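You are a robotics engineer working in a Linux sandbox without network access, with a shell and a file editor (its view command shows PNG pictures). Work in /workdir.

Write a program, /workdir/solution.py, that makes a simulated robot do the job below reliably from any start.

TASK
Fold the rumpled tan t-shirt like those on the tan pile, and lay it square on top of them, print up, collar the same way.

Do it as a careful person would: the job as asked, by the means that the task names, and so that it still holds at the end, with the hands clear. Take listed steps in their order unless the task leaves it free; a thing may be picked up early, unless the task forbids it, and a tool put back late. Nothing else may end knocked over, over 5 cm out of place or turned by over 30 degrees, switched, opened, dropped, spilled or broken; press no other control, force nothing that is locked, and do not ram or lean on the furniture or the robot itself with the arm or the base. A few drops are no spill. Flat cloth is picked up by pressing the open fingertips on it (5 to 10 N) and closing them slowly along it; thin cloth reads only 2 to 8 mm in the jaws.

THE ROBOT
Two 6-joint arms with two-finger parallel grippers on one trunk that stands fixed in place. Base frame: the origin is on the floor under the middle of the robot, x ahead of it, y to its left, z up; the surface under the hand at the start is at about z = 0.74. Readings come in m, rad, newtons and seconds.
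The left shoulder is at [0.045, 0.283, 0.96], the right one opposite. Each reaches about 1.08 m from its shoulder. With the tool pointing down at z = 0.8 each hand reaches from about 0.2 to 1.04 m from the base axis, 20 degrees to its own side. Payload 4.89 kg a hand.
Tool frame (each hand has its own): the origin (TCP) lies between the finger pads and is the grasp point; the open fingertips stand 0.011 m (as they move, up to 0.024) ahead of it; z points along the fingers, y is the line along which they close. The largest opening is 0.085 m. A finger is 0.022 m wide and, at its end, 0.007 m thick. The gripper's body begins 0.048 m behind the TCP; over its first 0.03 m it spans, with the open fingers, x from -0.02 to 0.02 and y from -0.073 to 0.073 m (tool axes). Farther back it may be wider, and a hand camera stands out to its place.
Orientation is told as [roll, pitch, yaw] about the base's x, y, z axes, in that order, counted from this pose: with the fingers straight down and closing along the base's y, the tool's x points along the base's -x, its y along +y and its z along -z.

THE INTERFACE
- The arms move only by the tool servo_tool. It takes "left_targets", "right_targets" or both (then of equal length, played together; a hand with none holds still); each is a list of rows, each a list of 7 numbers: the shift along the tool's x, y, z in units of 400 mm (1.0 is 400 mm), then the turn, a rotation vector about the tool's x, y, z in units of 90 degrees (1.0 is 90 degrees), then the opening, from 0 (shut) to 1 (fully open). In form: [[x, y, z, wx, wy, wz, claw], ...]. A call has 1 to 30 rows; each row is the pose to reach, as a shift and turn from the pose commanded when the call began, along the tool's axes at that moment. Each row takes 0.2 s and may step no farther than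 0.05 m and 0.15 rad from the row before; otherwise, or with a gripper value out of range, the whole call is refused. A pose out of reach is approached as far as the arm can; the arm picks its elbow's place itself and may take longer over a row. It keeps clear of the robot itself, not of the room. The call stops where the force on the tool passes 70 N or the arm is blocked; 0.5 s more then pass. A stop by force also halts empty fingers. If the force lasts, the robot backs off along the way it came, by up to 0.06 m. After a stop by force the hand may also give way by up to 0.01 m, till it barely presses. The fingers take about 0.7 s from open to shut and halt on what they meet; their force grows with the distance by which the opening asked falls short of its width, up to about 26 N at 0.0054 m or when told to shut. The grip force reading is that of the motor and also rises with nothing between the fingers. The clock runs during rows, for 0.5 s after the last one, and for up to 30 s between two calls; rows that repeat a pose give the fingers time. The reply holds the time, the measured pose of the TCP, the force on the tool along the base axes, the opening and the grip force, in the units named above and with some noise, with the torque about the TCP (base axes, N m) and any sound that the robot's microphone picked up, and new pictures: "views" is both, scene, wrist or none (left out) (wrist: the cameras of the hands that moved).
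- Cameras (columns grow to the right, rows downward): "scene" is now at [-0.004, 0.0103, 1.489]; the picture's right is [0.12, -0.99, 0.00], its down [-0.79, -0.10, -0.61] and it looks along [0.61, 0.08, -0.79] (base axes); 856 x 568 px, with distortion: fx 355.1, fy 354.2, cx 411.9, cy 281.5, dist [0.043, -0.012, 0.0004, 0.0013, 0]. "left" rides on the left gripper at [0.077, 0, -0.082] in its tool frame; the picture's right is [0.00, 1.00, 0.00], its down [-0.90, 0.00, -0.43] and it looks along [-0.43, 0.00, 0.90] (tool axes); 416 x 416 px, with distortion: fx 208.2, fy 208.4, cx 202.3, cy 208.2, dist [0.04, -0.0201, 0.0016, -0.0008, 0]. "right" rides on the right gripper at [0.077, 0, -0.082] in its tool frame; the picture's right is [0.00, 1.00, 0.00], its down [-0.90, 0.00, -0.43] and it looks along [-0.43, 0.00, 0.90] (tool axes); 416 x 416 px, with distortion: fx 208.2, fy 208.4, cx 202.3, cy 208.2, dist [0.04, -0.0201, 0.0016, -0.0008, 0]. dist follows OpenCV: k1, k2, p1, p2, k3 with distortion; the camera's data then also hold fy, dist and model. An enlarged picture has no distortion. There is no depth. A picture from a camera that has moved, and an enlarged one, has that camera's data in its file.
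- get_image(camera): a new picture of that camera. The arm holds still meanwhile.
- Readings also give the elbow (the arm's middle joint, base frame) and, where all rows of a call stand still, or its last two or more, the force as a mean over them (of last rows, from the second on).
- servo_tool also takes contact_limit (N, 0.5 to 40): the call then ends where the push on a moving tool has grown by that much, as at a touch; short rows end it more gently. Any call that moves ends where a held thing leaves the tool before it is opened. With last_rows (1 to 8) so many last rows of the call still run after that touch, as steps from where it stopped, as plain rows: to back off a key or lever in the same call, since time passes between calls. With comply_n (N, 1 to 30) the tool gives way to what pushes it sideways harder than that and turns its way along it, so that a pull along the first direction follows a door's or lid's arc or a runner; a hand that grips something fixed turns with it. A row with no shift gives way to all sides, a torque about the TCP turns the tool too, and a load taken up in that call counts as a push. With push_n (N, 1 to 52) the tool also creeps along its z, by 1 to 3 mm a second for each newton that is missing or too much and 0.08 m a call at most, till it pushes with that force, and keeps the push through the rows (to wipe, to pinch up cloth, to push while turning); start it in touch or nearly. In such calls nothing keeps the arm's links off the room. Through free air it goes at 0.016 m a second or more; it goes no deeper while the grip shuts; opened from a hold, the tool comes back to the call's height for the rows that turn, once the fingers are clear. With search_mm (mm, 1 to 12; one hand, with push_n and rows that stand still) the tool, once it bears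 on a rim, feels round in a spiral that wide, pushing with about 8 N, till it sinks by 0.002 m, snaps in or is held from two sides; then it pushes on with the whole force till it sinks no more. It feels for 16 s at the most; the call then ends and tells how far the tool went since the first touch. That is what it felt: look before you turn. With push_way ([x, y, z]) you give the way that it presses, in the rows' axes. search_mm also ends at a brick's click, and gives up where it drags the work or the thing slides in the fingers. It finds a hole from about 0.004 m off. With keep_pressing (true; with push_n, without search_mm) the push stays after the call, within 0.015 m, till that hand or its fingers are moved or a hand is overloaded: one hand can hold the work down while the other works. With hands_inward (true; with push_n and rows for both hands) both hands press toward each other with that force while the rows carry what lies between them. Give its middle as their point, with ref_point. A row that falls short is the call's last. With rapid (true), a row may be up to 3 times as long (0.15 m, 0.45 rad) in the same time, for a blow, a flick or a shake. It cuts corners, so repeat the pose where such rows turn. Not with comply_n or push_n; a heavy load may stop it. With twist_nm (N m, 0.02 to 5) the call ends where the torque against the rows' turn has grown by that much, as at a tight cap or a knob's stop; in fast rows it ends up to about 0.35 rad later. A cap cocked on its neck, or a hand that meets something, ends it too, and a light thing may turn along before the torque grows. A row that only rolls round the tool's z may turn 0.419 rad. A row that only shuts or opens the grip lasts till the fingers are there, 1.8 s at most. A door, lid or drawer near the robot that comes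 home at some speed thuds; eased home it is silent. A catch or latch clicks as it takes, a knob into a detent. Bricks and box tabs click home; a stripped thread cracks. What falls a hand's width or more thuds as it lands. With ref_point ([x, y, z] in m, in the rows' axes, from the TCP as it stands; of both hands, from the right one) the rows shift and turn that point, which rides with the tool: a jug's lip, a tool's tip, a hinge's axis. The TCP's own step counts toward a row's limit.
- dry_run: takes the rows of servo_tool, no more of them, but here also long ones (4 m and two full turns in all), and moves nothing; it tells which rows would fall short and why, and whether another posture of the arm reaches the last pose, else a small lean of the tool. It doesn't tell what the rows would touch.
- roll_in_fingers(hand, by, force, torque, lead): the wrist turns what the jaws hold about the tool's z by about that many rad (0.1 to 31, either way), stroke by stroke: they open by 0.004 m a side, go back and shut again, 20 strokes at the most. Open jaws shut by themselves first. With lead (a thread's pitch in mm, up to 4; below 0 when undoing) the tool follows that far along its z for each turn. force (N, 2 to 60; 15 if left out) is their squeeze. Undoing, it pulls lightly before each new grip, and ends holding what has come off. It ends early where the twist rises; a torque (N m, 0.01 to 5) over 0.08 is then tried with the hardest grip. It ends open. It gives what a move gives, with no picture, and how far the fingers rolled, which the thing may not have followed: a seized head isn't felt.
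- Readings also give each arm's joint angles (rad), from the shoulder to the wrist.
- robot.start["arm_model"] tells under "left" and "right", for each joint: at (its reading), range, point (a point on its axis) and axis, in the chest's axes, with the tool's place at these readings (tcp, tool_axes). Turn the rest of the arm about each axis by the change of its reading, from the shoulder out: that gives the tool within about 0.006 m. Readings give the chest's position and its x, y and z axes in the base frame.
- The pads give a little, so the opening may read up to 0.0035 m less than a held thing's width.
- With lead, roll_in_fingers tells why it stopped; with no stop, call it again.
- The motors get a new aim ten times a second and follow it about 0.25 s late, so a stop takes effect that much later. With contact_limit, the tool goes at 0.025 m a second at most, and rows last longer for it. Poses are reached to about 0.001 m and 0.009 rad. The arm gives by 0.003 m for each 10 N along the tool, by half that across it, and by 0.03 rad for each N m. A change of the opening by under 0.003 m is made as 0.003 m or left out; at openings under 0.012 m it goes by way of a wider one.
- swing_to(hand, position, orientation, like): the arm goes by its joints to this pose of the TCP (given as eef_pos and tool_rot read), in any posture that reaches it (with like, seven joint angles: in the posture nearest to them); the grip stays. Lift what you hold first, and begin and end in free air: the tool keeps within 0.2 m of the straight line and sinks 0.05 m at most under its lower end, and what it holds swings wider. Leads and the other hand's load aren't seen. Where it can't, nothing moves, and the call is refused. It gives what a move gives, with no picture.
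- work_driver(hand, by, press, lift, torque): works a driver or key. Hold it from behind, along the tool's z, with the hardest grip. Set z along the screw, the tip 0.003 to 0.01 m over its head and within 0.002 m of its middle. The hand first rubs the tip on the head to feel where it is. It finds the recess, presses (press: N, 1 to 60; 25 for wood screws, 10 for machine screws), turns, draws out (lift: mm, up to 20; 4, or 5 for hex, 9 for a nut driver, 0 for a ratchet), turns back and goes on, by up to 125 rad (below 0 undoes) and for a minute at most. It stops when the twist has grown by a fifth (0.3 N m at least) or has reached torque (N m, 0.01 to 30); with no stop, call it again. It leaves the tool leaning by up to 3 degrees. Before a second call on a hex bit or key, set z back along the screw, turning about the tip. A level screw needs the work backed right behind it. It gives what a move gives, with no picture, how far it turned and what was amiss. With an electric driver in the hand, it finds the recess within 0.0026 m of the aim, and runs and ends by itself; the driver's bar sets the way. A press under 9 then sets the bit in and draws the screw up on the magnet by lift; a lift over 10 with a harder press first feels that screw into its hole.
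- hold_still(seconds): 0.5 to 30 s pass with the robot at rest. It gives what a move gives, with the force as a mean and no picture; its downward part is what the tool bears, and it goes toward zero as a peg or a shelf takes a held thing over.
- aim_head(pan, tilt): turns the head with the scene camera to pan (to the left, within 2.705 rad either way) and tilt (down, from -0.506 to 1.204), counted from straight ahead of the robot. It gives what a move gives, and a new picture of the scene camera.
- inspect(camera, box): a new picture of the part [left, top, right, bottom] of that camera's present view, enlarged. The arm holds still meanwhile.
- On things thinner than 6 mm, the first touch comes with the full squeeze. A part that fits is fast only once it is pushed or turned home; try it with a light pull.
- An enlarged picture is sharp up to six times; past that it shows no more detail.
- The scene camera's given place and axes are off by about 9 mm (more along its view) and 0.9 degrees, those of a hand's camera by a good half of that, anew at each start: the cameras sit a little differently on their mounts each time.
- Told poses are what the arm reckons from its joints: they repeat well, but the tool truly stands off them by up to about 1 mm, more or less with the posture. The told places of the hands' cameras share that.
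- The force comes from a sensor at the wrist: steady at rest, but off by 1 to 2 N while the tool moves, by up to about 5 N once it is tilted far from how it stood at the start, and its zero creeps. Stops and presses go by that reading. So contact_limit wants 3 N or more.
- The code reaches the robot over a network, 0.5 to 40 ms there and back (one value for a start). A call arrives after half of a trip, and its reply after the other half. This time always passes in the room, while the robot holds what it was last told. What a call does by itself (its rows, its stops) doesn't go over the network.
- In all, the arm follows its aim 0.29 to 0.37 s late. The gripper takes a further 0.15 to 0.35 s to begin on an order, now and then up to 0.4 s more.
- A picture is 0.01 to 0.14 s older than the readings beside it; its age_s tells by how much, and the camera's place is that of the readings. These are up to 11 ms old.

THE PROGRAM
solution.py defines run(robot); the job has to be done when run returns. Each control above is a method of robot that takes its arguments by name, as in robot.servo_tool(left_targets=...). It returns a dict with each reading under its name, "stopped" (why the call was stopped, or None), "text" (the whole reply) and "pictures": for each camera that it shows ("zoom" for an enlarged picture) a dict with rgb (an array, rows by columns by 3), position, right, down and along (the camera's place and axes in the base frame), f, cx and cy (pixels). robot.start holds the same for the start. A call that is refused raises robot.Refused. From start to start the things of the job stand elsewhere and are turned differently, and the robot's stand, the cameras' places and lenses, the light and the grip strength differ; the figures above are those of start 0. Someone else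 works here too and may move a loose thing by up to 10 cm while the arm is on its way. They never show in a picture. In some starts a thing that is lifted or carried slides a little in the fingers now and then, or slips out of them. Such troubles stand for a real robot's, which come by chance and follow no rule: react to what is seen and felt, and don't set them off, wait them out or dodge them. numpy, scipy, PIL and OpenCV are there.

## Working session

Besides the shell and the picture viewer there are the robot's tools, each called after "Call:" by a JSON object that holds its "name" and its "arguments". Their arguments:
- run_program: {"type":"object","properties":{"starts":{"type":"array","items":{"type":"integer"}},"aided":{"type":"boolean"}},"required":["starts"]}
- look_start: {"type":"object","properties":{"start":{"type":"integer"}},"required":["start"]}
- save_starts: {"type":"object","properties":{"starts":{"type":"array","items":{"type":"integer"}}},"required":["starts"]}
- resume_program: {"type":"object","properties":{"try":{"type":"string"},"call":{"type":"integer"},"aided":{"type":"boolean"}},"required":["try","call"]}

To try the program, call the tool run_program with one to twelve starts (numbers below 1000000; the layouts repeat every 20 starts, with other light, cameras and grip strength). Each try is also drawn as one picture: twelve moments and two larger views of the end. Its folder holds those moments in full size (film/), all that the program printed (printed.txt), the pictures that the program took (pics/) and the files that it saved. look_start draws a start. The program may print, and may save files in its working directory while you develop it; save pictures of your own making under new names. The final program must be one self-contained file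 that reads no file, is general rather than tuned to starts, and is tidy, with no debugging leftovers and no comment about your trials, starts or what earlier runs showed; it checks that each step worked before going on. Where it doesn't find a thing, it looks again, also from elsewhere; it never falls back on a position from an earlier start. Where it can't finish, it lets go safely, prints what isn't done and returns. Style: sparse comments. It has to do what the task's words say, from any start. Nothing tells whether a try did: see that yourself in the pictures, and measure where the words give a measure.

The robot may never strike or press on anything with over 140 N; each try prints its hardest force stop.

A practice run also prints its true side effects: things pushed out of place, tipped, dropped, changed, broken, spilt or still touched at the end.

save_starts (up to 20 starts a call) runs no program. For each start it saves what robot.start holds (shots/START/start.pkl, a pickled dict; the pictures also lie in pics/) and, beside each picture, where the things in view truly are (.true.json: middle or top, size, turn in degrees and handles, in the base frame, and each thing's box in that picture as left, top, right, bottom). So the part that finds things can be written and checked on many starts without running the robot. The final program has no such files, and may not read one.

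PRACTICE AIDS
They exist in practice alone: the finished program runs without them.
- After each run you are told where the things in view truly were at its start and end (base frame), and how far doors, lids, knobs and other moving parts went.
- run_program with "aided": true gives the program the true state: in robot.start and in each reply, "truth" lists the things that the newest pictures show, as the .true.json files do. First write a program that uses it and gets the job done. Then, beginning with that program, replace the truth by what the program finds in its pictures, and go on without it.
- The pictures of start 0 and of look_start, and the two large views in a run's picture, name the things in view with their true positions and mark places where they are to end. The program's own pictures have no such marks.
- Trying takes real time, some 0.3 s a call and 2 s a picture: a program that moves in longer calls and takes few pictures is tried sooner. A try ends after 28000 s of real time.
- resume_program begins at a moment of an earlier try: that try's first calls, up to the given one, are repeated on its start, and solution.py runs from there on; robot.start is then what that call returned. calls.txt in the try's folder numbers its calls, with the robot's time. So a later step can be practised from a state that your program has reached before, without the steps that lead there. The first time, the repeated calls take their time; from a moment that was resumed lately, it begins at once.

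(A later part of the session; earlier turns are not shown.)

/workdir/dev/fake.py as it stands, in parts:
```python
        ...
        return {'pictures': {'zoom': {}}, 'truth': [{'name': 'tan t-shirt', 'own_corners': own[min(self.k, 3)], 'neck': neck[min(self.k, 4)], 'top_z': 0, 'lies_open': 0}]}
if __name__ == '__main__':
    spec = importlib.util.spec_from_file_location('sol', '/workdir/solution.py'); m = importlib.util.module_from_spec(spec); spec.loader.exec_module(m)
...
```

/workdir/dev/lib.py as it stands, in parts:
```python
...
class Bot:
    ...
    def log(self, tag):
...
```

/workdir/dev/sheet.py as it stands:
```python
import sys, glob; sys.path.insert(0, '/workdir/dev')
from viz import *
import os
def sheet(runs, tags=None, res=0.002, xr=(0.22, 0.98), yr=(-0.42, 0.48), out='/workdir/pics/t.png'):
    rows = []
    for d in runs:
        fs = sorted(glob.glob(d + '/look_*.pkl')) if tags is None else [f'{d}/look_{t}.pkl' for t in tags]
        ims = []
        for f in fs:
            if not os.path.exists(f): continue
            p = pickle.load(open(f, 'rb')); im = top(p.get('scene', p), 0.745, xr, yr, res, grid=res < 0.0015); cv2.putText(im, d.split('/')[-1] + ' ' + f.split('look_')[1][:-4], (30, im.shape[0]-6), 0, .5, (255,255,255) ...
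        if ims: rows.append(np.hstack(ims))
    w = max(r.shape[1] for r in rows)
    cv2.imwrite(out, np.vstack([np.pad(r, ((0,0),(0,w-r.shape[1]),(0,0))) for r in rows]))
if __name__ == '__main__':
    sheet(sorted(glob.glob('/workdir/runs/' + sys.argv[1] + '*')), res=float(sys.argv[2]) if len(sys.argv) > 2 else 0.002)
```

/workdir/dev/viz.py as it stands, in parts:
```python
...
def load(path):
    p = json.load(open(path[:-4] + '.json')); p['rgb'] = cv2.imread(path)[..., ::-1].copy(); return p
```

```bash
cd /workdir; for k in 0 1 2 3 4 8 13 15 16 17; do echo == $k; grep -E "^\[(shut|reshut|hang|laid|fold|half|over)" runs/005_start$k/log.txt | python3 -c "
import sys,re
for l in sys.stdin:
    tag=l.split()[0]; st=re.search(r'stop=(.*?) \|',l).group(1)[:40]
    o=re.findall(r'o=([-\d.]+) g=([-\d.]+)',l)
    print(tag, '/'.join(f'{float(a)*1000:.1f},{float(b):.0f}' for a,b in o), st, end='; ')
print()"; done
```

```text
== 0
[shut1] 3.5,25/4.1,9 ; [reshut] 3.5,25/3.2,25 ; [hang] 3.5,26/2.9,25 ; [laid] 3.5,26/2.9,26 ; [shut2] 6.4,5/6.1,9 ; [reshut] 4.1,8/4.9,26 ; [hang2] 4.1,8/4.9,26 ; [laid2] 4.1,8/4.9,26 ; [shut3] 5.5,3/3.5,10 ; [reshut] 2.3,12/3.2,23 ; [fold3] 2.3,13/3.2,23 ; [shut4] 0.0,20/4.3,8 ; [reshut] 0.0,20/3.5,17 ; [half] 0.0,20/3.5,17 ; [shut5] 5.2,17/5.2,17 ; [hang5] 4.9,16/5.2,16 ; [over5] 4.9,15/5.2,16 ; [laid5] 4.9,15/5.2,16 ; 
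== 1
[shut1] 3.6,35/3.6,35 ; [hang] 3.1,35/3.1,35 ; [laid] 3.1,35/3.1,35 ; [shut2] 8.7,5/4.8,21 ; [hang2] 0.0,11/4.8,21 stopped in row 5 (left hand): the held t; [laid2] 0.0,12/4.5,35 ; [shut3] 0.0,27/3.9,14 ; [fold3] 0.0,27/3.9,13 ; [shut4] 0.0,27/6.4,27 ; [half] 0.0,28/5.9,26 ; [shut5] 0.0,28/0.0,28 ; [hang5] 0.0,27/0.0,28 stopped in row 1 (left hand): the arm wa; [over5] 0.0,27/0.0,28 stopped in row 1 (left hand): the arm wa; [laid5] 0.0,27/0.0,28 stopped in row 4 (left hand): the arm wa; 
== 2
[shut1] 4.0,23/4.4,6 ; [reshut] 4.0,23/4.4,4 ; [hang] 3.5,23/4.4,4 ; [laid] 3.3,23/4.0,4 ; [shut2] 4.4,6/5.3,4 ; [reshut] 2.4,3/4.8,3 ; [hang2] 2.4,3/4.8,3 ; [laid2] 0.0,19/4.8,3 stopped in row 5 (left hand): the held t; [shut3] 4.4,22/4.0,23 ; [fold3] 4.4,23/4.0,23 stopped in row 7 (right hand): the force; [shut4] 3.3,22/0.0,18 ; [half] 3.3,23/0.0,18 ; [shut5] 0.0,19/0.0,17 ; [hang5] 0.0,18/0.0,18 ; [over5] 0.0,19/0.0,17 ; [laid5] 0.0,18/0.0,17 ; 
== 3
[shut1] 3.9,20/3.6,20 ; [hang] 3.6,20/3.6,20 ; [laid] 3.3,20/3.3,20 ; [shut2] 3.3,20/5.7,14 ; [hang2] 2.7,20/4.8,13 ; [laid2] 2.7,20/4.8,12 ; [shut3] 3.6,4/6.0,15 ; [reshut] 2.4,13/6.0,15 ; [fold3] 2.4,13/6.0,14 ; [shut4] 0.0,15/6.3,12 stopped in row 1 (left hand): the held t; [reshut] 0.0,15/6.3,12 ; [half] 0.0,15/5.1,19 ; [shut5] 8.1,16/4.8,20 ; [hang5] 6.3,12/4.5,20 ; [over5] 6.0,12/4.5,20 ; [laid5] 6.0,12/4.5,20 ; 
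== 4
[shut1] 4.3,13/4.0,14 ; [hang] 3.6,9/3.6,12 ; [laid] 3.6,9/3.6,11 ; [shut2] 3.2,31/3.6,42 ; [hang2] 3.2,30/3.2,43 ; [laid2] 3.2,30/3.2,43 ; [shut3] 2.4,8/3.2,43 ; [fold3] 1.9,8/3.2,43 ; [shut4] 0.0,26/3.2,20 ; [half] 0.0,26/2.4,18 ; [shut5] 4.8,42/6.0,24 ; [hang5] 4.3,43/5.3,43 ; [over5] 4.3,43/5.3,42 ; [laid5] 4.3,43/5.3,43 ; 
== 8
[shut1] 3.6,31/4.4,7 ; [reshut] 3.6,30/4.4,6 ; [hang] 3.2,31/4.0,4 ; [laid] 3.2,30/4.0,4 ; [shut2] 3.6,8/4.4,31 ; [reshut] 2.8,8/4.4,31 ; [hang2] 2.4,8/4.0,30 ; [laid2] 2.4,8/4.0,31 ; [shut3] 4.4,19/3.6,31 ; [fold3] 4.0,31/3.2,31 ; [shut4] 0.0,25/3.2,10 ; [reshut] 0.0,24/3.2,10 ; [half] 0.0,25/2.8,8 ; [shut5] 3.6,30/3.6,30 ; [hang5] 3.6,31/3.6,31 ; [over5] 3.6,31/3.6,30 ; [laid5] 3.6,30/3.6,31 ; 
== 13
[shut1] 5.0,9/4.0,9 ; [reshut] 3.3,38/3.3,28 ; [hang] 3.3,39/3.3,27 ; [laid] 3.3,39/3.3,27 ; [shut2] 4.0,39/6.9,6 ; [reshut] 4.0,39/4.0,39 ; [hang2] 3.6,39/4.0,39 ; [laid2] 3.6,39/4.0,38 ; [shut3] 2.3,34/3.6,39 ; [fold3] 2.3,34/3.6,39 ; [shut4] 0.0,31/4.3,25 ; [half] 0.0,32/3.6,38 ; [shut5] 21.1,1/2.3,39 stopped in row 3 (left hand): the force ; [hang5] 4.0,38/2.3,39 ; [over5] 4.0,39/2.3,39 ; [laid5] 4.0,39/2.3,39 ; 
== 15
[shut1] 5.3,6/3.9,8 ; [hang] 4.8,4/3.6,7 ; [laid] 4.8,4/3.6,7 ; [shut2] 4.8,32/4.8,32 ; [hang2] 4.5,32/4.5,32 ; [laid2] 4.5,32/4.5,32 ; [shut3] 2.8,13/3.6,6 ; [fold3] 2.5,13/3.6,5 ; [shut4] 0.0,25/4.8,32 ; [half] 0.0,24/4.8,31 ; [shut5] 17.9,6/5.6,27 ; [hang5] 3.9,32/4.8,25 ; [over5] 3.9,32/4.8,25 ; [laid5] 3.9,32/4.8,24 ; 
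== 16
[shut1] 5.4,4/3.7,20 ; [reshut] 4.1,20/3.7,19 ; [hang] 3.7,20/3.7,20 ; [laid] 3.7,20/3.1,20 ; [shut2] 7.1,17/4.8,13 ; [reshut] 7.1,18/6.1,4 ; [hang2] 6.5,16/4.4,20 ; [laid2] 2.4,9/4.4,20 stopped in row 4 (left hand): the force ; [shut3] 3.7,4/8.2,19 ; [reshut] 2.7,20/8.2,18 ; [fold3] 2.7,20/7.5,18 stopped in row 4 (right hand): the force; [shut4] 1.4,19/0.0,14 ; [half] 1.4,20/0.0,14 ; [shut5] 0.0,16/0.0,16 ; [hang5] 0.0,17/0.0,15 ; [over5] 0.0,16/0.0,15 ; [laid5] 0.0,16/0.0,16 ; 
== 17
[shut1] 4.0,22/3.5,22 ; [hang] 3.5,21/3.3,22 ; [laid] 3.5,22/3.3,22 ; [shut2] 6.4,8/5.9,12 ; [reshut] 4.8,22/4.8,22 ; [hang2] 4.8,22/4.8,22 ; [laid2] 4.8,23/4.8,22 ; [shut3] 4.0,22/3.3,22 ; [fold3] 3.5,20/3.3,22 ; [shut4] 0.0,18/0.0,16 ; [half] 0.0,18/0.0,16 ; [shut5] 0.0,18/4.0,22 stopped in row 1 (left hand): the force ; [hang5] 0.0,18/3.5,22 ; [over5] 0.0,18/3.5,22 ; [laid5] 0.0,18/3.5,21 ; 
```

```bash
cd /workdir; python - <<'E'
import sys; sys.path.insert(0,'dev')
from sheet import *
sheet([f'runs/005_start{k}' for k in (0,8)], tags='23', res=0.001, xr=(0.25,0.92), yr=(-0.42,0.38), out='pics/t.png')
E
grep -A1 -E "^\[[0-9]\]" runs/005_start0/log.txt | grep own;  grep -A1 -E "^\[[0-9]\]" runs/005_start8/log.txt | grep own; ls runs/005_start0/pics | tr '\n' ' '
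```

```text
     own [[0.628, -0.031, 0.764], [0.432, 0.141, 0.764], [0.579, -0.287, 0.741], [0.553, 0.323, 0.741]] neck [0.775, 0.041, 0.742] top 0.795 open 0.46
     own [[0.594, 0.368, 0.744], [0.287, 0.214, 0.742], [0.559, -0.094, 0.741], [0.74, 0.024, 0.741]] neck [0.75, -0.213, 0.742] top 0.781 open 0.6
     own [[0.435, 0.297, 0.75], [0.672, 0.291, 0.741], [0.841, -0.226, 0.747], [0.513, -0.161, 0.747]] neck [0.491, -0.348, 0.742] top 0.773 open 0.76
     own [[0.485, 0.321, 0.75], [0.662, 0.307, 0.751], [0.489, -0.157, 0.772], [0.531, -0.136, 0.745]] neck [0.498, -0.321, 0.742] top 0.78 open 0.51
     own [[0.497, 0.334, 0.75], [0.672, 0.289, 0.751], [0.481, 0.141, 0.745], [0.483, 0.102, 0.778]] neck [0.337, 0.173, 0.758] top 0.802 open 0.31
     own [[0.424, -0.684, 0.781], [0.626, -0.696, 0.796], [0.469, -0.555, 0.795], [0.432, -0.534, 0.835]] neck [0.51, -0.413, 0.763] top 0.843 open 0.24
     own [[0.609, -0.017, 0.764], [0.373, 0.092, 0.763], [0.636, -0.277, 0.741], [0.437, 0.301, 0.741]] neck [0.73, 0.094, 0.742] top 0.795 open 0.46
     own [[0.561, 0.368, 0.743], [0.303, 0.232, 0.753], [0.53, -0.111, 0.744], [0.73, 0.041, 0.741]] neck [0.749, -0.213, 0.742] top 0.785 open 0.61
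     own [[0.417, 0.323, 0.758], [0.673, 0.291, 0.741], [0.824, -0.217, 0.741], [0.5, -0.165, 0.746]] neck [0.503, -0.343, 0.742] top 0.773 open 0.76
     own [[0.465, 0.347, 0.758], [0.586, 0.312, 0.75], [0.52, -0.147, 0.77], [0.526, -0.14, 0.745]] neck [0.524, -0.315, 0.742] top 0.788 open 0.46
     own [[0.501, 0.382, 0.758], [0.607, 0.316, 0.75], [0.473, 0.116, 0.751], [0.486, 0.145, 0.762]] neck [0.379, 0.145, 0.783] top 0.802 open 0.27
     own [[0.525, -0.551, 0.783], [0.638, -0.655, 0.8], [0.423, -0.528, 0.818], [0.454, -0.495, 0.835]] neck [0.495, -0.372, 0.797] top 0.853 open 0.21
000_left.json 000_left.png 000_right.json 000_right.png 000_scene.json 000_scene.png 001_scene.json 001_scene.png 002_left.json 002_left.png 002_right.json 002_right.png 003_zoom.json 003_zoom.png 004_left.json 004_left.png 004_right.json 004_right.png 005_left.json 005_left.png 005_right.json 005_right.png 007_left.json 007_left.png 007_right.json 007_right.png 008_left.json 008_left.png 008_right.json 008_right.png 020_left.json 020_left.png 020_right.json 020_right.png 022_zoom.json 022_zoom.png 023_left.json 023_left.png 023_right.json 023_right.png 031_scene.json 031_scene.png 036_left.json 036_left.png 036_right.json 036_right.png 038_zoom.json 038_zoom.png 039_left.json 039_left.png 039_right.json 039_right.png 049_left.json 049_left.png 049_right.json 049_right.png 051_zoom.json 051_zoom.png 052_left.json 052_left.png 052_right.json 052_right.png 063_left.json 063_left.png 063_right.json 063_right.png 064_zoom.json 064_zoom.png 065_left.json 065_left.png 065_right.json 065_right.png 073_scene.json 073_scene.png 074_scene.json 074_scene.png 075_left.json 075_left.png 075_right.json 075_right.png 075_scene.json 075_scene.png 077_left.json 077_left.png 077_right.json 077_right.png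 078_zoom.json 078_zoom.png 
```

View /workdir/pics/t.png

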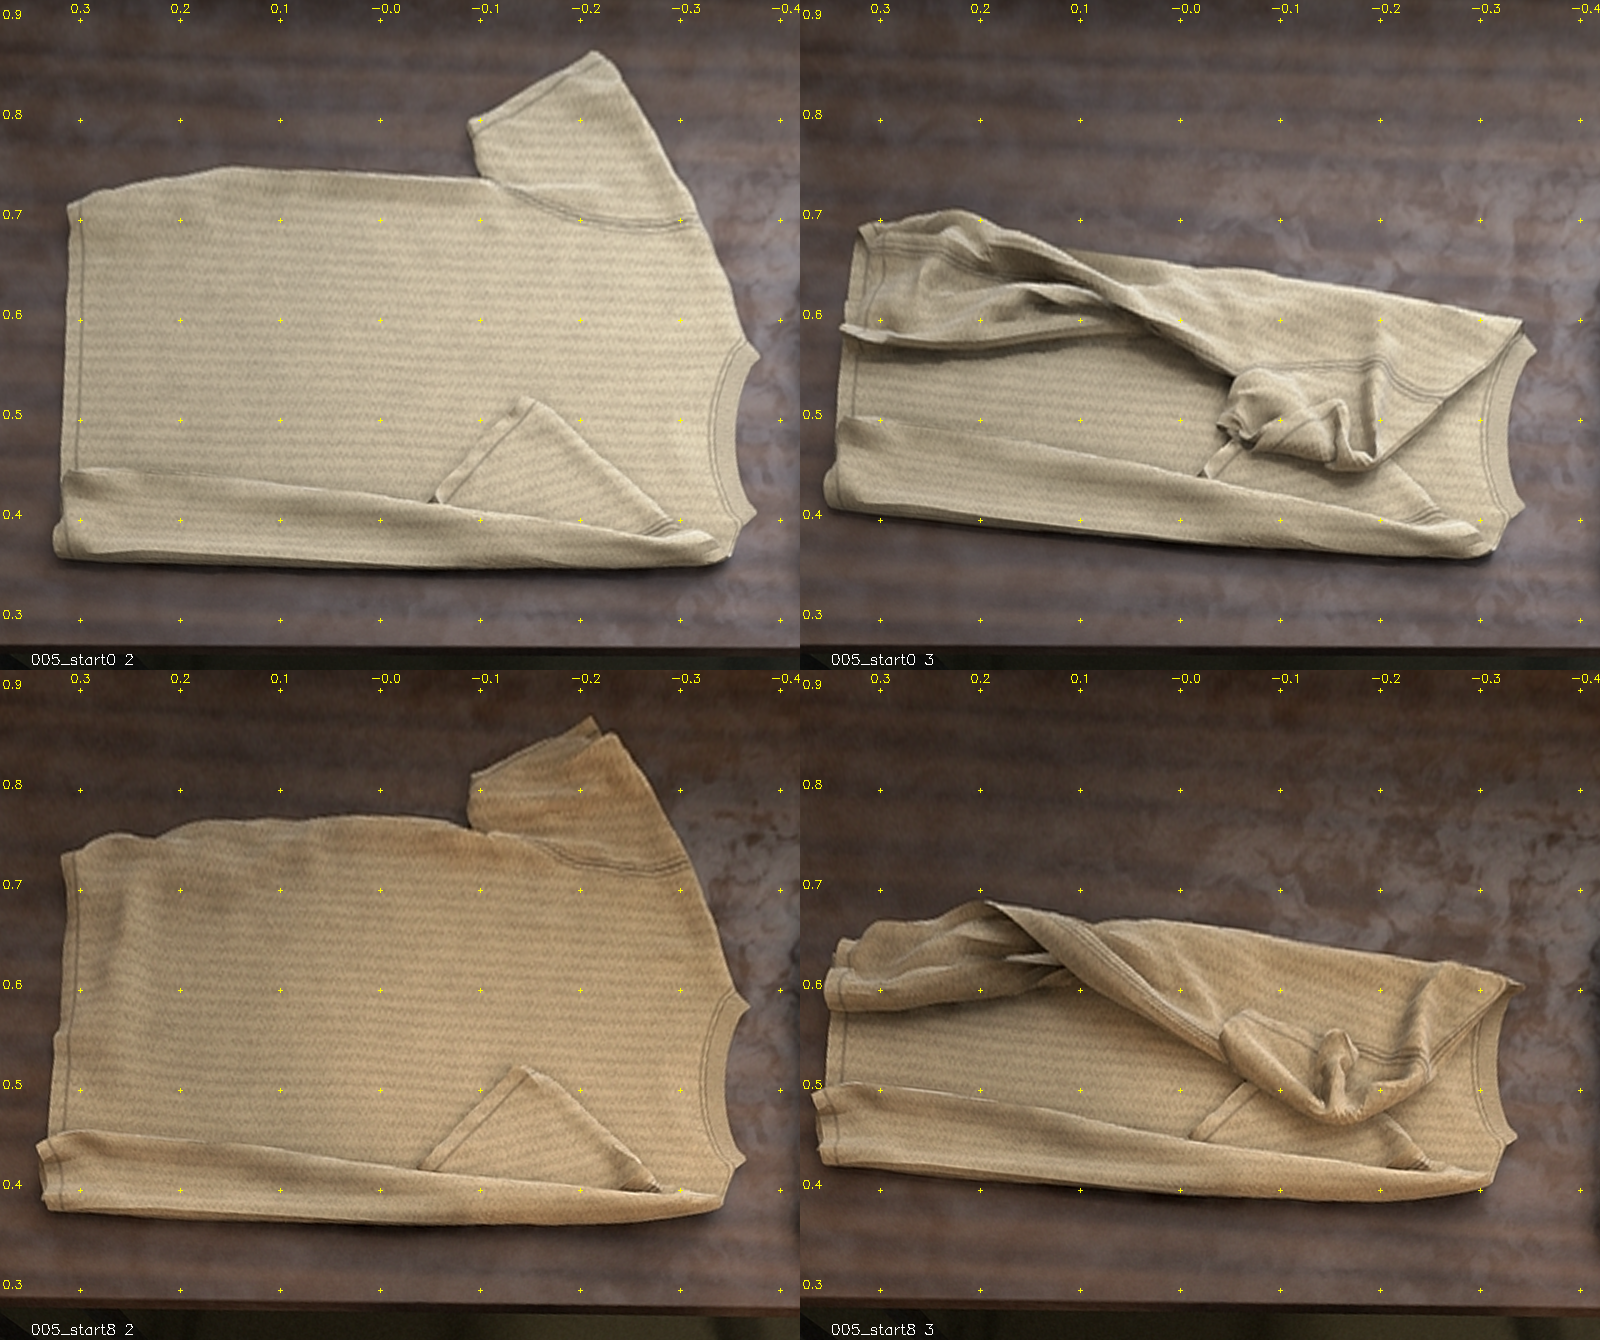

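View /workdir/runs/005_start0/film.png

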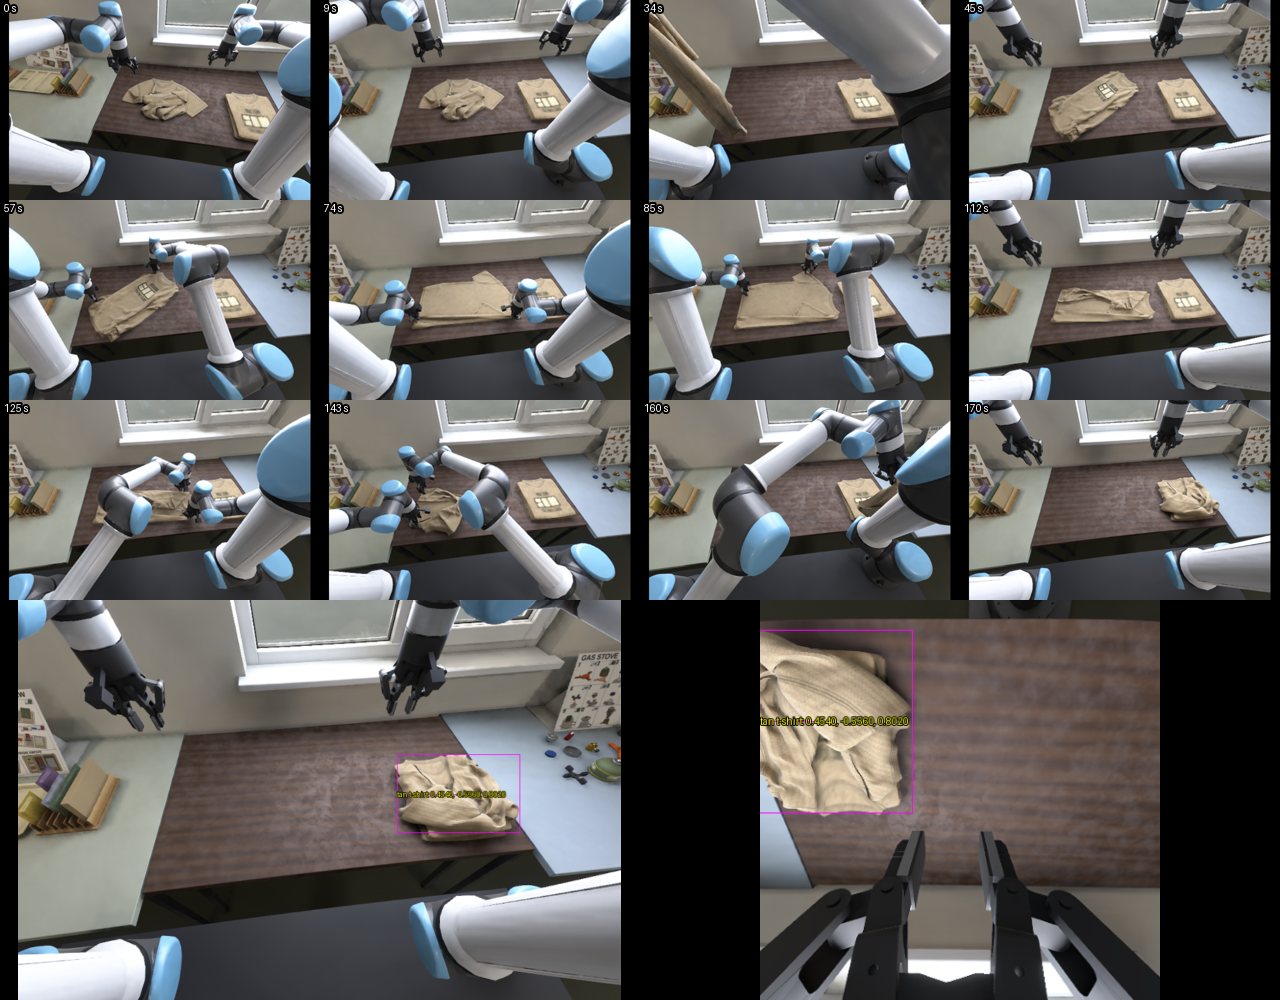

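```bash
cd /workdir; cat shots/0/pics/000_scene.true.json | python -m json.tool | tr -d ' \n' | cut -c1-1500; echo; python - <<'E'
import cv2,glob,numpy as np
ims=[]
for k in (0,3,4,8,13,15):
    fs=sorted(glob.glob(f'runs/005_start{k}/pics/*_scene.png'))
    row=[cv2.resize(cv2.imread(f),(500,332)) for f in fs[2:5]]
    ims.append(np.hstack(row))
cv2.imwrite('pics/t.png',np.vstack(ims[:4]))
E
```

```text
{"time_s":0.0,"things":[{"name":"tant-shirt","centre":[0.564,0.019,0.751],"corners":[[0.555,-0.3,0.742],[0.795,0.122,0.742],[0.526,0.321,0.742],[0.4,0.0,0.75]],"top_z":0.795,"own_corners":[[0.628,-0.031,0.764],[0.432,0.141,0.764],[0.579,-0.287,0.741],[0.553,0.323,0.741]],"lies_open":0.46,"neck":[0.775,0.041,0.742],"box":[320,220,565,341]},{"name":"foldedtant-shirt","centre":[0.516,-0.563,0.769],"size":[0.286,0.372,0.02],"yaw":-89.0,"tilt":0,"foot_top_z":[0.76,0.779],"box":[614,262,759,399]},{"name":"foldedtant-shirt","centre":[0.522,-0.558,0.749],"size":[0.286,0.372,0.02],"yaw":-91.0,"tilt":0,"foot_top_z":[0.736,0.762],"box":[611,271,708,405]}]}
```

View /workdir/pics/t.png

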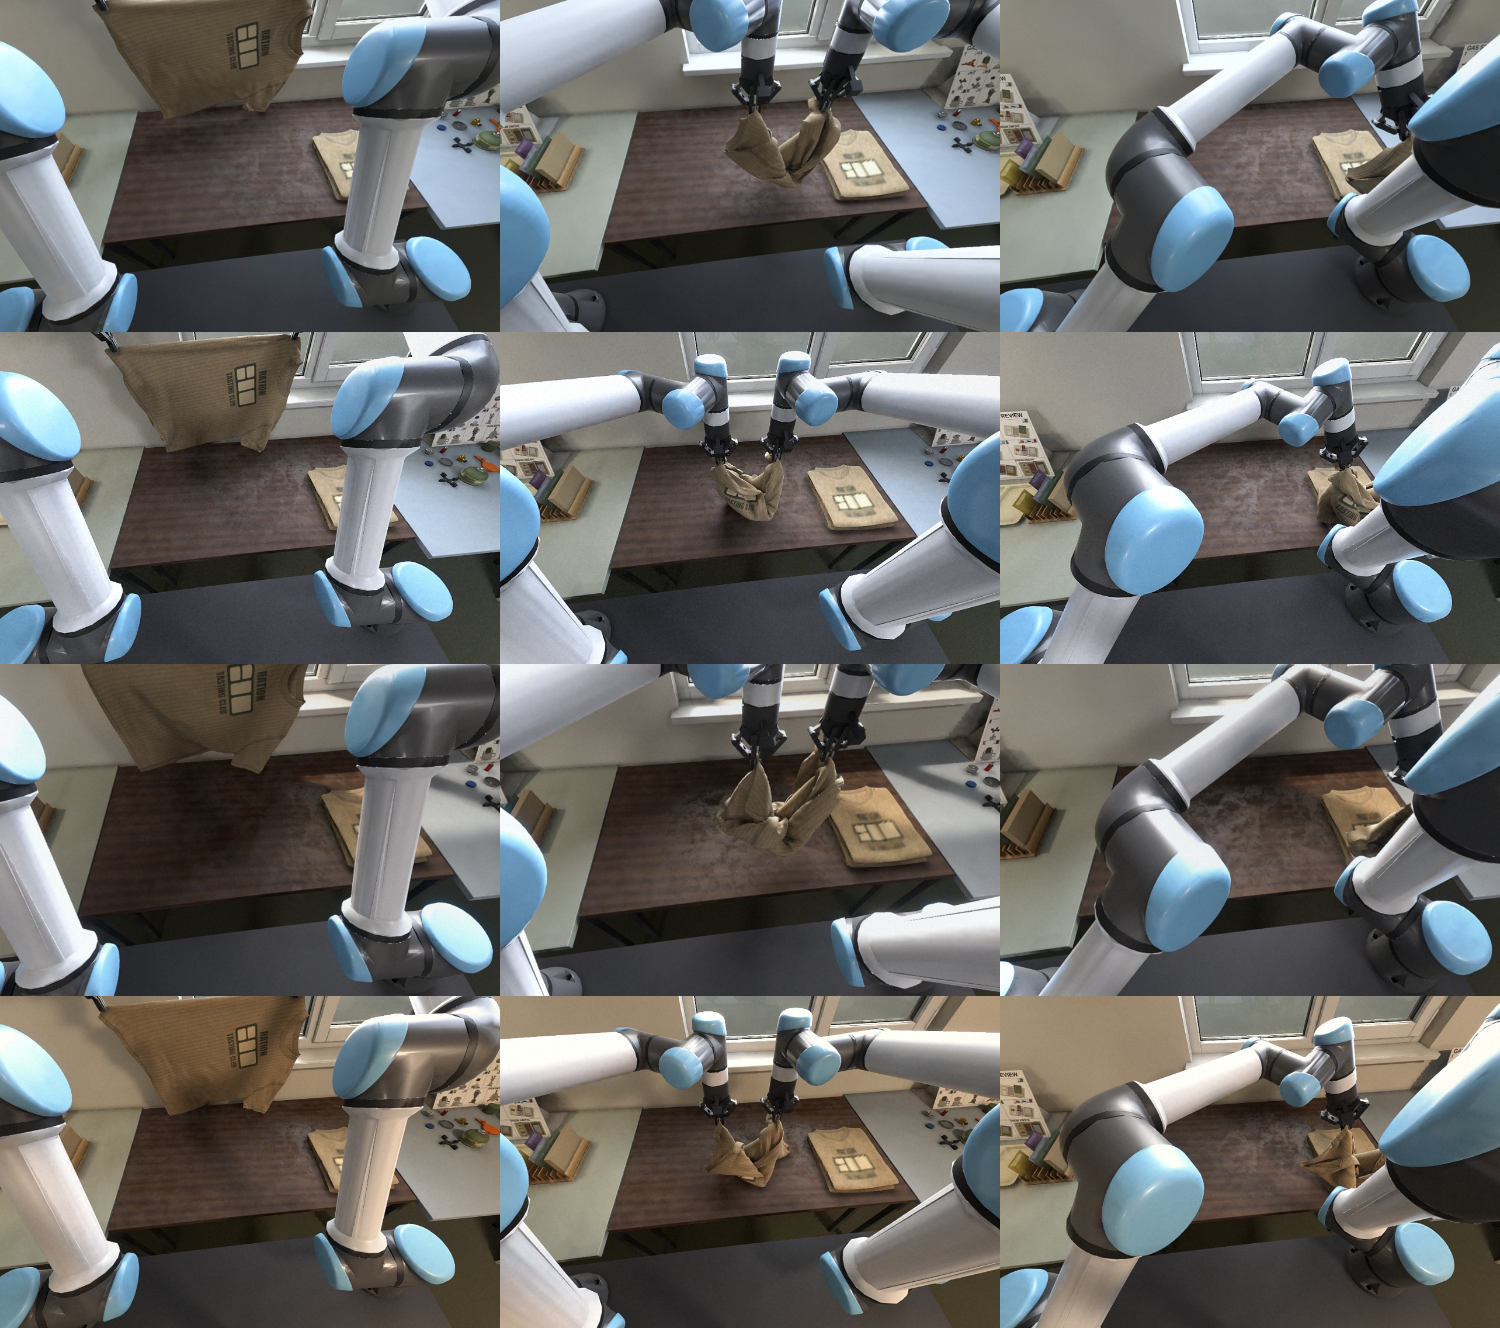

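```bash
cd /workdir; python - <<'E'
import cv2,glob,numpy as np,pickle
rows=[]
for k in (0,4):
    d=f'runs/005_start{k}/'
    P=[pickle.load(open(d+f,'rb')) for f in ('look_0.pkl','cal_a.pkl','cal_b.pkl','cal_c.pkl')]
    for h in ('left','right'):
        rows.append(np.hstack([p[h]['rgb'][...,::-1] for p in P]))
    print({a:(b if a!='rgb' else b.shape) for a,b in P[0]['scene'].items()})
    print({a:(b if a!='rgb' else b.shape) for a,b in P[0]['left'].items()})
cv2.imwrite('pics/t.png',np.vstack(rows))
cv2.imwrite('pics/t2.png',P[0]['scene']['rgb'][...,::-1])
E
```

```text
{'position': array([-0.0047, -0.0099,  1.4884]), 'right': array([-0.1206, -0.9927,  0.    ]), 'down': array([-0.79  ,  0.096 , -0.6056]), 'along': array([ 0.6012, -0.073 , -0.7958]), 'f': 536.1, 'cx': 399.1, 'cy': 257.5, 'age_s': 0.024, 'rgb': (569, 856, 3)}
{'position': array([0.4233, 0.2801, 1.2345]), 'right': array([ 0.0016,  1.    , -0.0017]), 'down': array([ 9.029e-01, -7.000e-04,  4.300e-01]), 'along': array([ 0.43  , -0.0022, -0.9029]), 'f': 208.2, 'cx': 202.3, 'cy': 208.2, 'fy': 208.4, 'dist': array([ 0.04  , -0.0201,  0.0016, -0.0008,  0.    ]), 'model': 'radial', 'age_s': 0.023, 'rgb': (416, 416, 3)}
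{'position': array([-0.0032, -0.0099,  1.4865]), 'right': array([-0.1191, -0.9929,  0.    ]), 'down': array([-0.7894,  0.0946, -0.6065]), 'along': array([ 0.6022, -0.0722, -0.795 ]), 'f': 535.0, 'cx': 398.3, 'cy': 256.4, 'age_s': 0.037, 'rgb': (569, 856, 3)}
{'position': array([0.4223, 0.2806, 1.2345]), 'right': array([ 1.0e-04,  1.0e+00, -3.2e-03]), 'down': array([0.9014, 0.0013, 0.4329]), 'along': array([ 0.4329, -0.0029, -0.9014]), 'f': 208.2, 'cx': 202.3, 'cy': 208.2, 'fy': 208.4, 'dist': array([ 0.04  , -0.0201,  0.0016, -0.0008,  0.    ]), 'model': 'radial', 'age_s': 0.047, 'rgb': (416, 416, 3)}
```

View /workdir/pics/t.png

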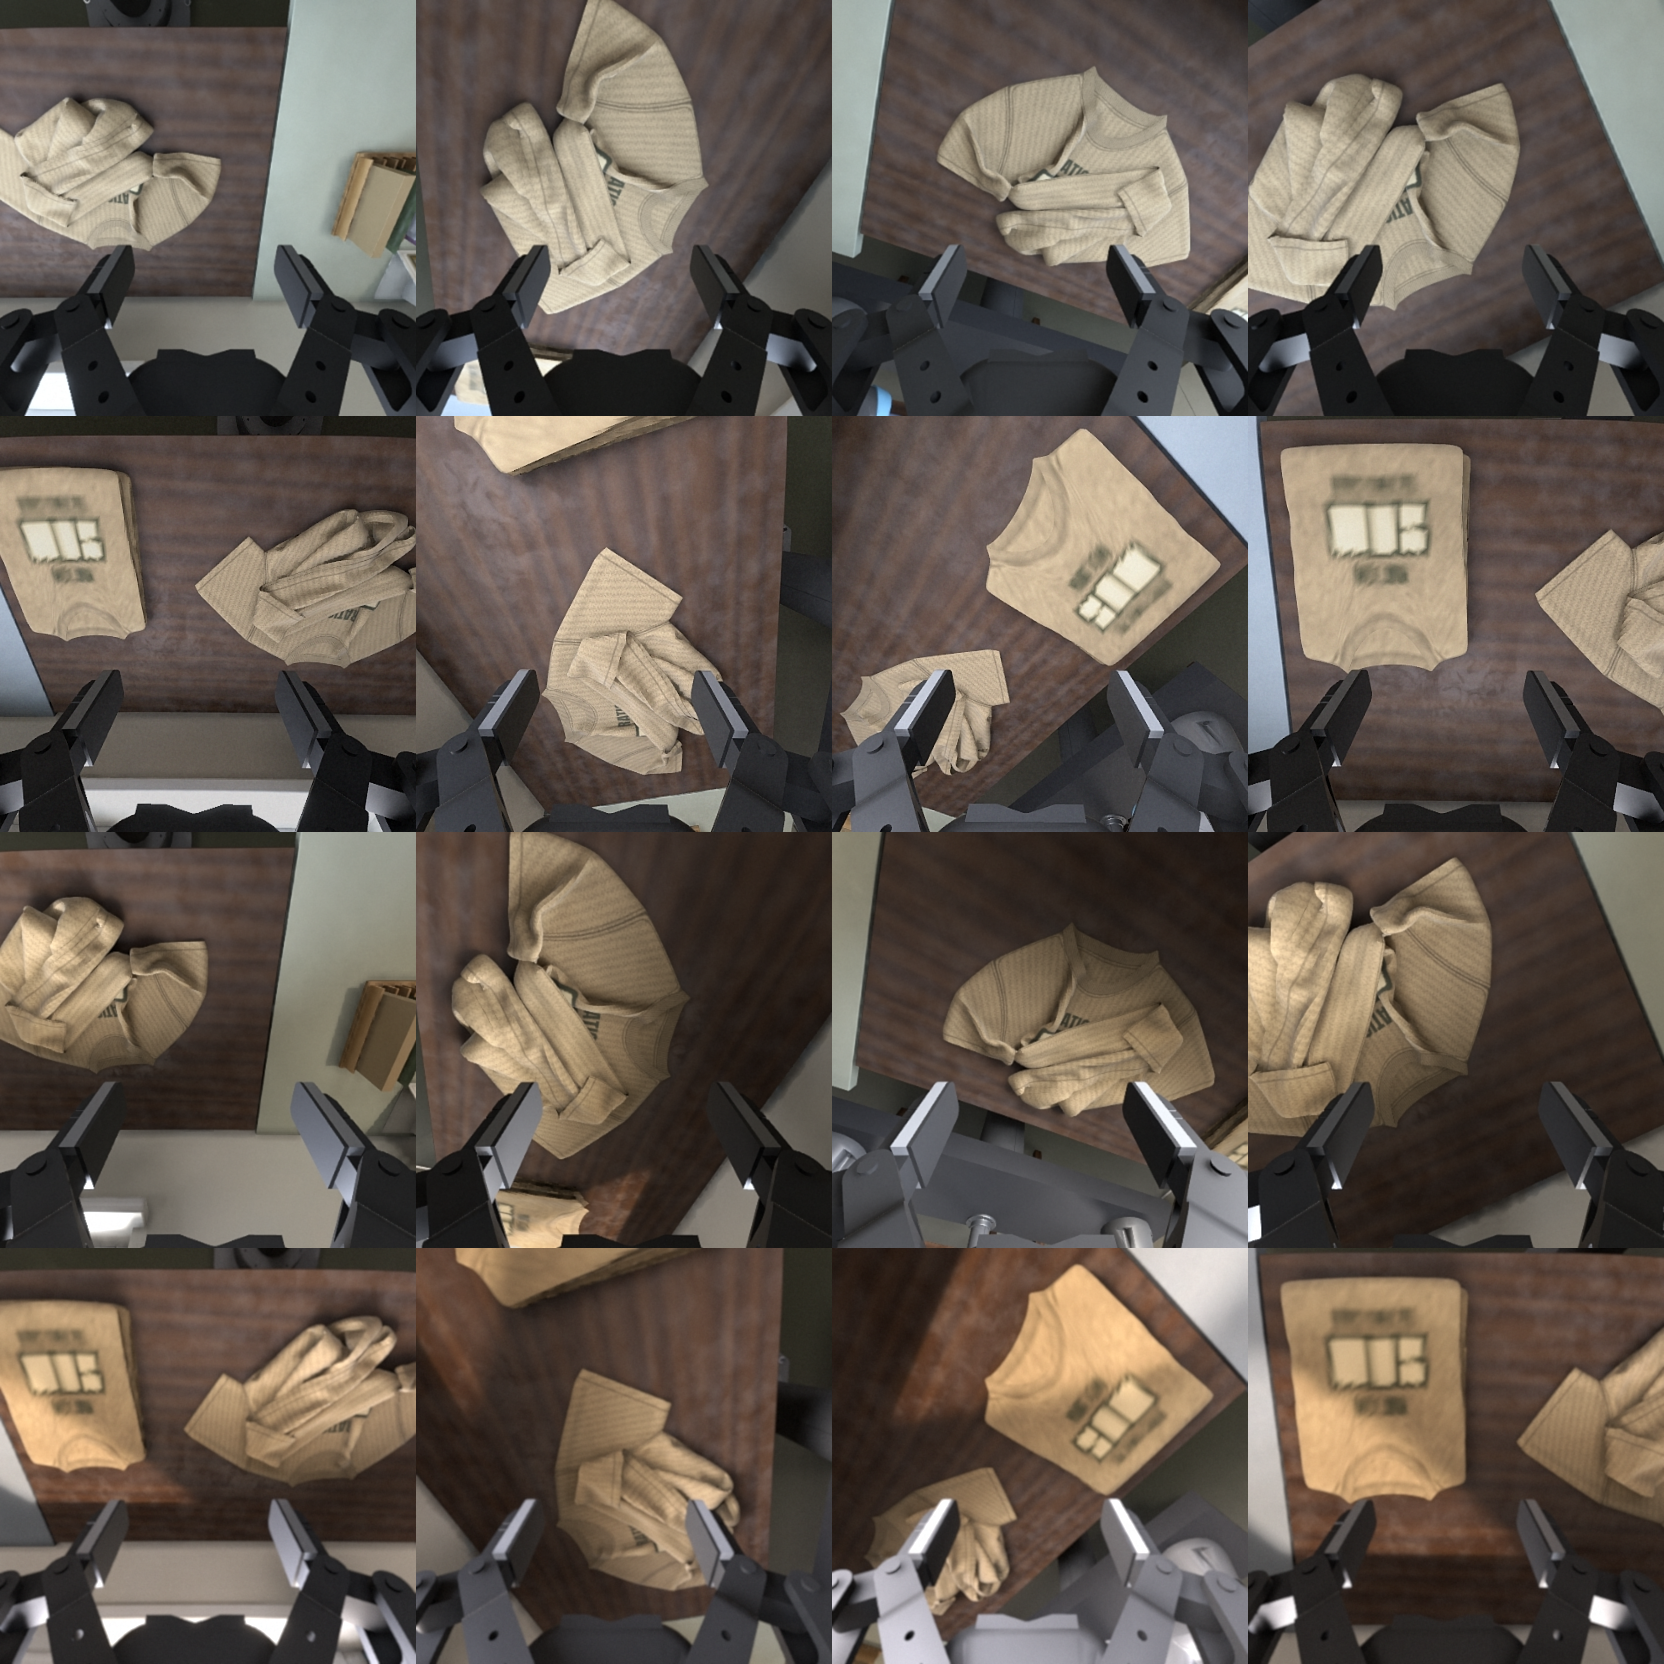

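View /workdir/pics/t2.png

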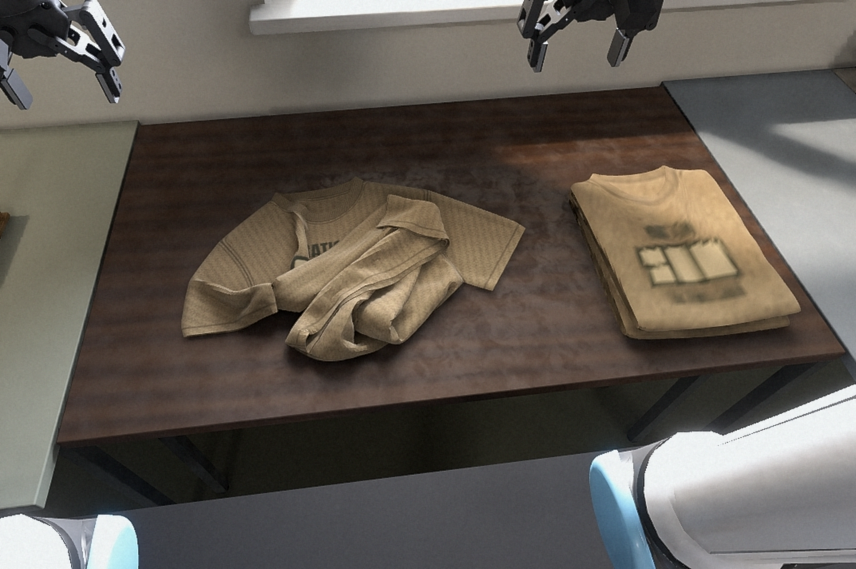

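```bash
cd /workdir; cat > dev/cal.py <<'E'
import numpy as np, cv2, pickle, sys
from scipy.spatial.transform import Rotation as Rot
from scipy.optimize import least_squares
TABLE = 0.74
RES = 0.0015
X1, Y1, ROWS, COLS = 1.14, 0.62, 640, 1020

def to_xy(px):
    px = np.asarray(px, float)
    return np.stack([X1 - px[..., 1] * RES, Y1 - px[..., 0] * RES], -1)

def to_px(xy):
    xy = np.asarray(xy, float)
    return np.stack([(Y1 - xy[..., 1]) / RES, (X1 - xy[..., 0]) / RES], -1)

GRID = to_xy(np.stack(np.meshgrid(np.arange(COLS), np.arange(ROWS)), -1)).astype("f4")

class View:
    def __init__(self, name, pic, mount=np.zeros(6)):
        self.name, self.pic = name, pic
        self.axes0 = np.stack([pic["right"], pic["down"], pic["along"]], 1)
        self.set(mount)
    def set(self, mount):
        self.axes = self.axes0 @ Rot.from_rotvec(mount[3:]).as_matrix()
        self.origin = self.pic["position"] + self.axes0 @ mount[:3]
    def pixels(self, P):
        p = self.pic
        d = (P - self.origin.astype(P.dtype)) @ self.axes.astype(P.dtype)
        z = np.maximum(d[..., 2], 1e-3)
        x, y = d[..., 0] / z, d[..., 1] / z
        k = [float(a) for a in p.get("dist", np.zeros(5))]
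        r2 = np.minimum(x * x + y * y, 3)
        s = 1 + r2 * (k[0] + r2 * (k[1] + r2 * k[4]))
        u = x * s + 2 * k[2] * x * y + k[3] * (r2 + 2 * x * x)
        v = y * s + 2 * k[3] * x * y + k[2] * (r2 + 2 * y * y)
        bad = r2 >= 3
        return np.where(bad, -99, p["cx"] + p["f"] * u).astype("f4"), np.where(bad, -99, p["cy"] + p.get("fy", p["f"]) * v).astype("f4")
    def top(self, z):
        u, v = self.pixels(np.dstack([GRID, np.full((ROWS, COLS), z, "f4")]))
        rgb = self.pic["rgb"]; h, w = rgb.shape[:2]
        seen = (u > 2) & (v > 2) & (u < w - 3) & (v < h - 3)
        if self.name != "scene":
            seen &= v < self.pic["cy"] + 0.11 * self.pic["f"]
        return cv2.remap(np.ascontiguousarray(rgb), u, v, cv2.INTER_LINEAR), seen

def detail(rgb):
    g = np.log(cv2.GaussianBlur(rgb[..., 1].astype("f4"), (0, 0), 1.0) + 12)
    return g - cv2.GaussianBlur(g, (0, 0), 6)

def tracks(views, z, reach, half=11):
    tops = [v.top(z) for v in views]
    ims = [detail(t[0]) for t in tops]
    ok = [cv2.erode(t[1].astype("u1"), np.ones((2 * half + 5,) * 2), borderValue=0) for t in tops]
    out = []
    for c, r in cv2.goodFeaturesToTrack(ims[0], 400, 0.003, 10, mask=ok[0] & (sum(ok) > 2), blockSize=9)[:, 0].astype(int):
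        patch = ims[0][r - half:r + half + 1, c - half:c + half + 1]
        found = {0: (c, r)}
        m = half + reach
        if min(r, c, ROWS - r - 1, COLS - c - 1) < m:
            continue
        for i in range(1, len(views)):
            if not ok[i][r, c]:
                continue
            s = cv2.matchTemplate(ims[i][r - m:r + m + 1, c - m:c + m + 1], patch, cv2.TM_CCOEFF_NORMED)
            _, best, _, (a, b) = cv2.minMaxLoc(s)
            if best < 0.75 or min(a, b) == 0 or max(a, b) == 2 * reach or not ok[i][r + b - reach, c + a - reach]:
                continue
            rest = s.copy(); cv2.circle(rest, (a, b), 4, -1, -1)
            if rest.max() > best - 0.06:
                continue
            da = 0.5 * (s[b, a - 1] - s[b, a + 1]) / (s[b, a - 1] - 2 * best + s[b, a + 1])
            db = 0.5 * (s[b - 1, a] - s[b + 1, a]) / (s[b - 1, a] - 2 * best + s[b + 1, a])
            found[i] = (c + a + da - reach, r + b + db - reach)
        if len(found) > 2:
            out.append(found)
    rays = np.zeros((len(out), len(views), 3))
    for k, found in enumerate(out):
        for i, px in found.items():
            d = (np.append(to_xy(px), z) - views[i].origin) @ views[i].axes
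            rays[k, i] = d / np.linalg.norm(d)
    return rays

NAMES = ("scene", "left", "right")
SPREAD = np.array([[.006, .006, .012, .01, .01, .01], [.0035, .0035, .007, .006, .006, .006], [.0035, .0035, .007, .006, .006, .006]])
def calibrate(views):
    x = np.zeros(18)
    for reach in (24, 16):
        rays = tracks(views, TABLE + 0.01, reach)
        used = rays.any(-1)
        def meet(x):
            for v in views:
                v.set(x.reshape(3, 6)[NAMES.index(v.name)] * SPREAD[NAMES.index(v.name)])
            d = np.einsum("vij,kvj->kvi", np.array([v.axes for v in views]), rays)
            o = np.array([v.origin for v in views])
            A = (np.eye(3) - d[..., :, None] * d[..., None, :]) * weight[..., None, None]
            P = np.linalg.solve(A.sum(1) + 1e-9 * np.eye(3), np.einsum("kvij,vj->ki", A, o)[..., None])[..., 0]
            q = P[:, None] - o
            return P, q - d * (q * d).sum(-1, keepdims=True)
        weight = used * 1.0
        for scale in (0.008, 0.004, 0.002, 0.001, 0.001):
            miss = np.linalg.norm(meet(x)[1], axis=-1)
            weight = used / (1 + (miss / scale) ** 2) ** 2
            def f(x):
                return np.append((meet(x)[1] * np.sqrt(weight)[..., None])[used] / 0.002, x)
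            r0 = f(x)
            J = np.stack([(f(x + 0.01 * e) - r0) / 0.01 for e in np.eye(18)], 1)
            x = x - np.linalg.lstsq(J, r0, rcond=None)[0]
        P, m = meet(x)
    return x.reshape(3, 6) * SPREAD, P, np.linalg.norm(m, axis=-1), used, np.sqrt(np.diag(np.linalg.inv(J.T @ J))).reshape(3, 6) * SPREAD

def views_of(d, files=('look_0.pkl', 'cal_a.pkl', 'cal_b.pkl', 'cal_c.pkl')):
    P = [pickle.load(open(d + '/' + f, 'rb')) for f in files]
    return [View('scene', P[0]['scene'])] + [View(h, p[h]) for p in P for h in ('left', 'right')]

if __name__ == '__main__':
    import time
    np.set_printoptions(precision=1, suppress=True, linewidth=200)
    for k in (0, 1, 2, 3, 4, 8, 13, 15, 16, 17):
        d = f'/workdir/runs/005_start{k}'
        views = views_of(d); t = time.time()
        m, P, miss, used, sd = calibrate(views)
        good = (np.where(used, miss, 0).max(1) < 0.0015)
        print(k, f'{time.time()-t:.1f}s', used.sum(0), 'med', np.median(miss[used]).round(4), 'z', (np.percentile(P[good, 2], [2, 10, 25, 50, 90]) * 1000), (m * 1000).ravel())
        if k == 0: print((sd * 1000).ravel())
        np.save(d + '/mount.npy', m)
E
python dev/cal.py
```

```text
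0 0.9s [105  36  86  19  31  25  14  12  40] med 0.0006 z [736.2 738.  740.3 761.5 770.3] [-20.7   3.   17.4   0.5  14.3  -2.1  -1.4  -1.2  -5.6   1.7   0.7   0.5   1.2   0.7   4.2   5.7  -1.1  -1. ]
[3.2 3.9 2.1 4.3 3.2 2.6 1.3 1.7 2.4 4.  2.5 2.8 1.1 1.3 2.2 3.4 2.2 2.2]
1 0.9s [86 36 56 19 25 30  8 18 16] med 0.0004 z [740.9 742.1 744.3 747.2 774.3] [  1.7   1.4   4.8  -5.2  12.6  -7.8   1.2  -1.9 -14.2   2.5   5.7   4.8   4.5  -1.7   8.9   3.    0.2  -1.5]
2 0.8s [113  41  83  31  32  38  12  18  26] med 0.0003 z [739.8 740.7 743.5 746.6 774.3] [ 4.4 -5.6 19.8 10.   5.3 -3.  -0.8 -1.5  8.9  3.6  4.3  3.2 -4.2 -1.4  3.7 -0.8 -2.8 -7.1]
3 0.9s [87 29 77 17 31 12  9 14 33] med 0.0003 z [738.5 739.7 744.4 757.3 775.8] [ 2.4  0.8  0.5  1.3 -3.4 -9.2  1.  -2.   1.8  2.9  6.9  0.6 -0.7  0.2 -1.7  0.2 -0.5  2. ]
4 0.9s [119  38  91  20  40  23  36  12  43] med 0.0004 z [734.  736.  738.9 757.5 772. ] [  2.9   2.2 -19.8  -8.5   1.7   2.3  -2.6   0.2  12.7   0.8  -4.6   1.6   1.8  -2.7  -4.2  -7.5   2.4   3.2]
8 0.9s [89 43 75 24 12 26 10 20 33] med 0.0003 z [742.4 744.6 746.  759.7 774.3] [  2.4   4.    7.9  -5.5  -0.5 -11.4  -4.5  -3.4   2.2  -2.9  -1.7  -9.1   5.7   1.7 -10.8   0.7   3.3   4.2]
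13 0.9s [117  42  83  35  32  39   7  20  30] med 0.0003 z [740.9 741.9 743.  745.4 775.5] [-1.6  3.3 -4.9 -9.7 -2.3 -0.1 -3.3 -0.8 -3.   0.6  3.3  1.3  3.4 -1.3 -6.5  4.5  5.5  8.9]
15 1.0s [119  31  80  33  36  32  24  15  31] med 0.0003 z [736.8 737.5 739.5 743.1 773.6] [ 3.7  0.7 -5.2 -3.7 11.4 11.2  1.2 -0.4 -0.7 -0.2  1.  -7.9 -1.6 -1.6 -4.5 -3.9  0.5  3.3]
16 0.9s [105  34  80  22  34  22  11  10  30] med 0.0004 z [736.9 737.3 737.8 743.3 771.7] [ 2.9 -0.4  9.2  4.5  4.8  3.4  3.8  0.2  4.4 -1.8  5.  -1.  -4.4 -0.1  9.7 -6.5  1.6  1.6]
17 0.9s [108  42  88  26  26  27  13  17  40] med 0.0003 z [738.5 742.2 743.9 761.8 775.2] [-0.7 -6.8  2.2 15.8 -3.1 -0.5 -1.8 -2.4 -4.8  4.7 -8.4 -1.2 -2.1  0.5 -5.1  3.4 -2.3 -3.7]
```

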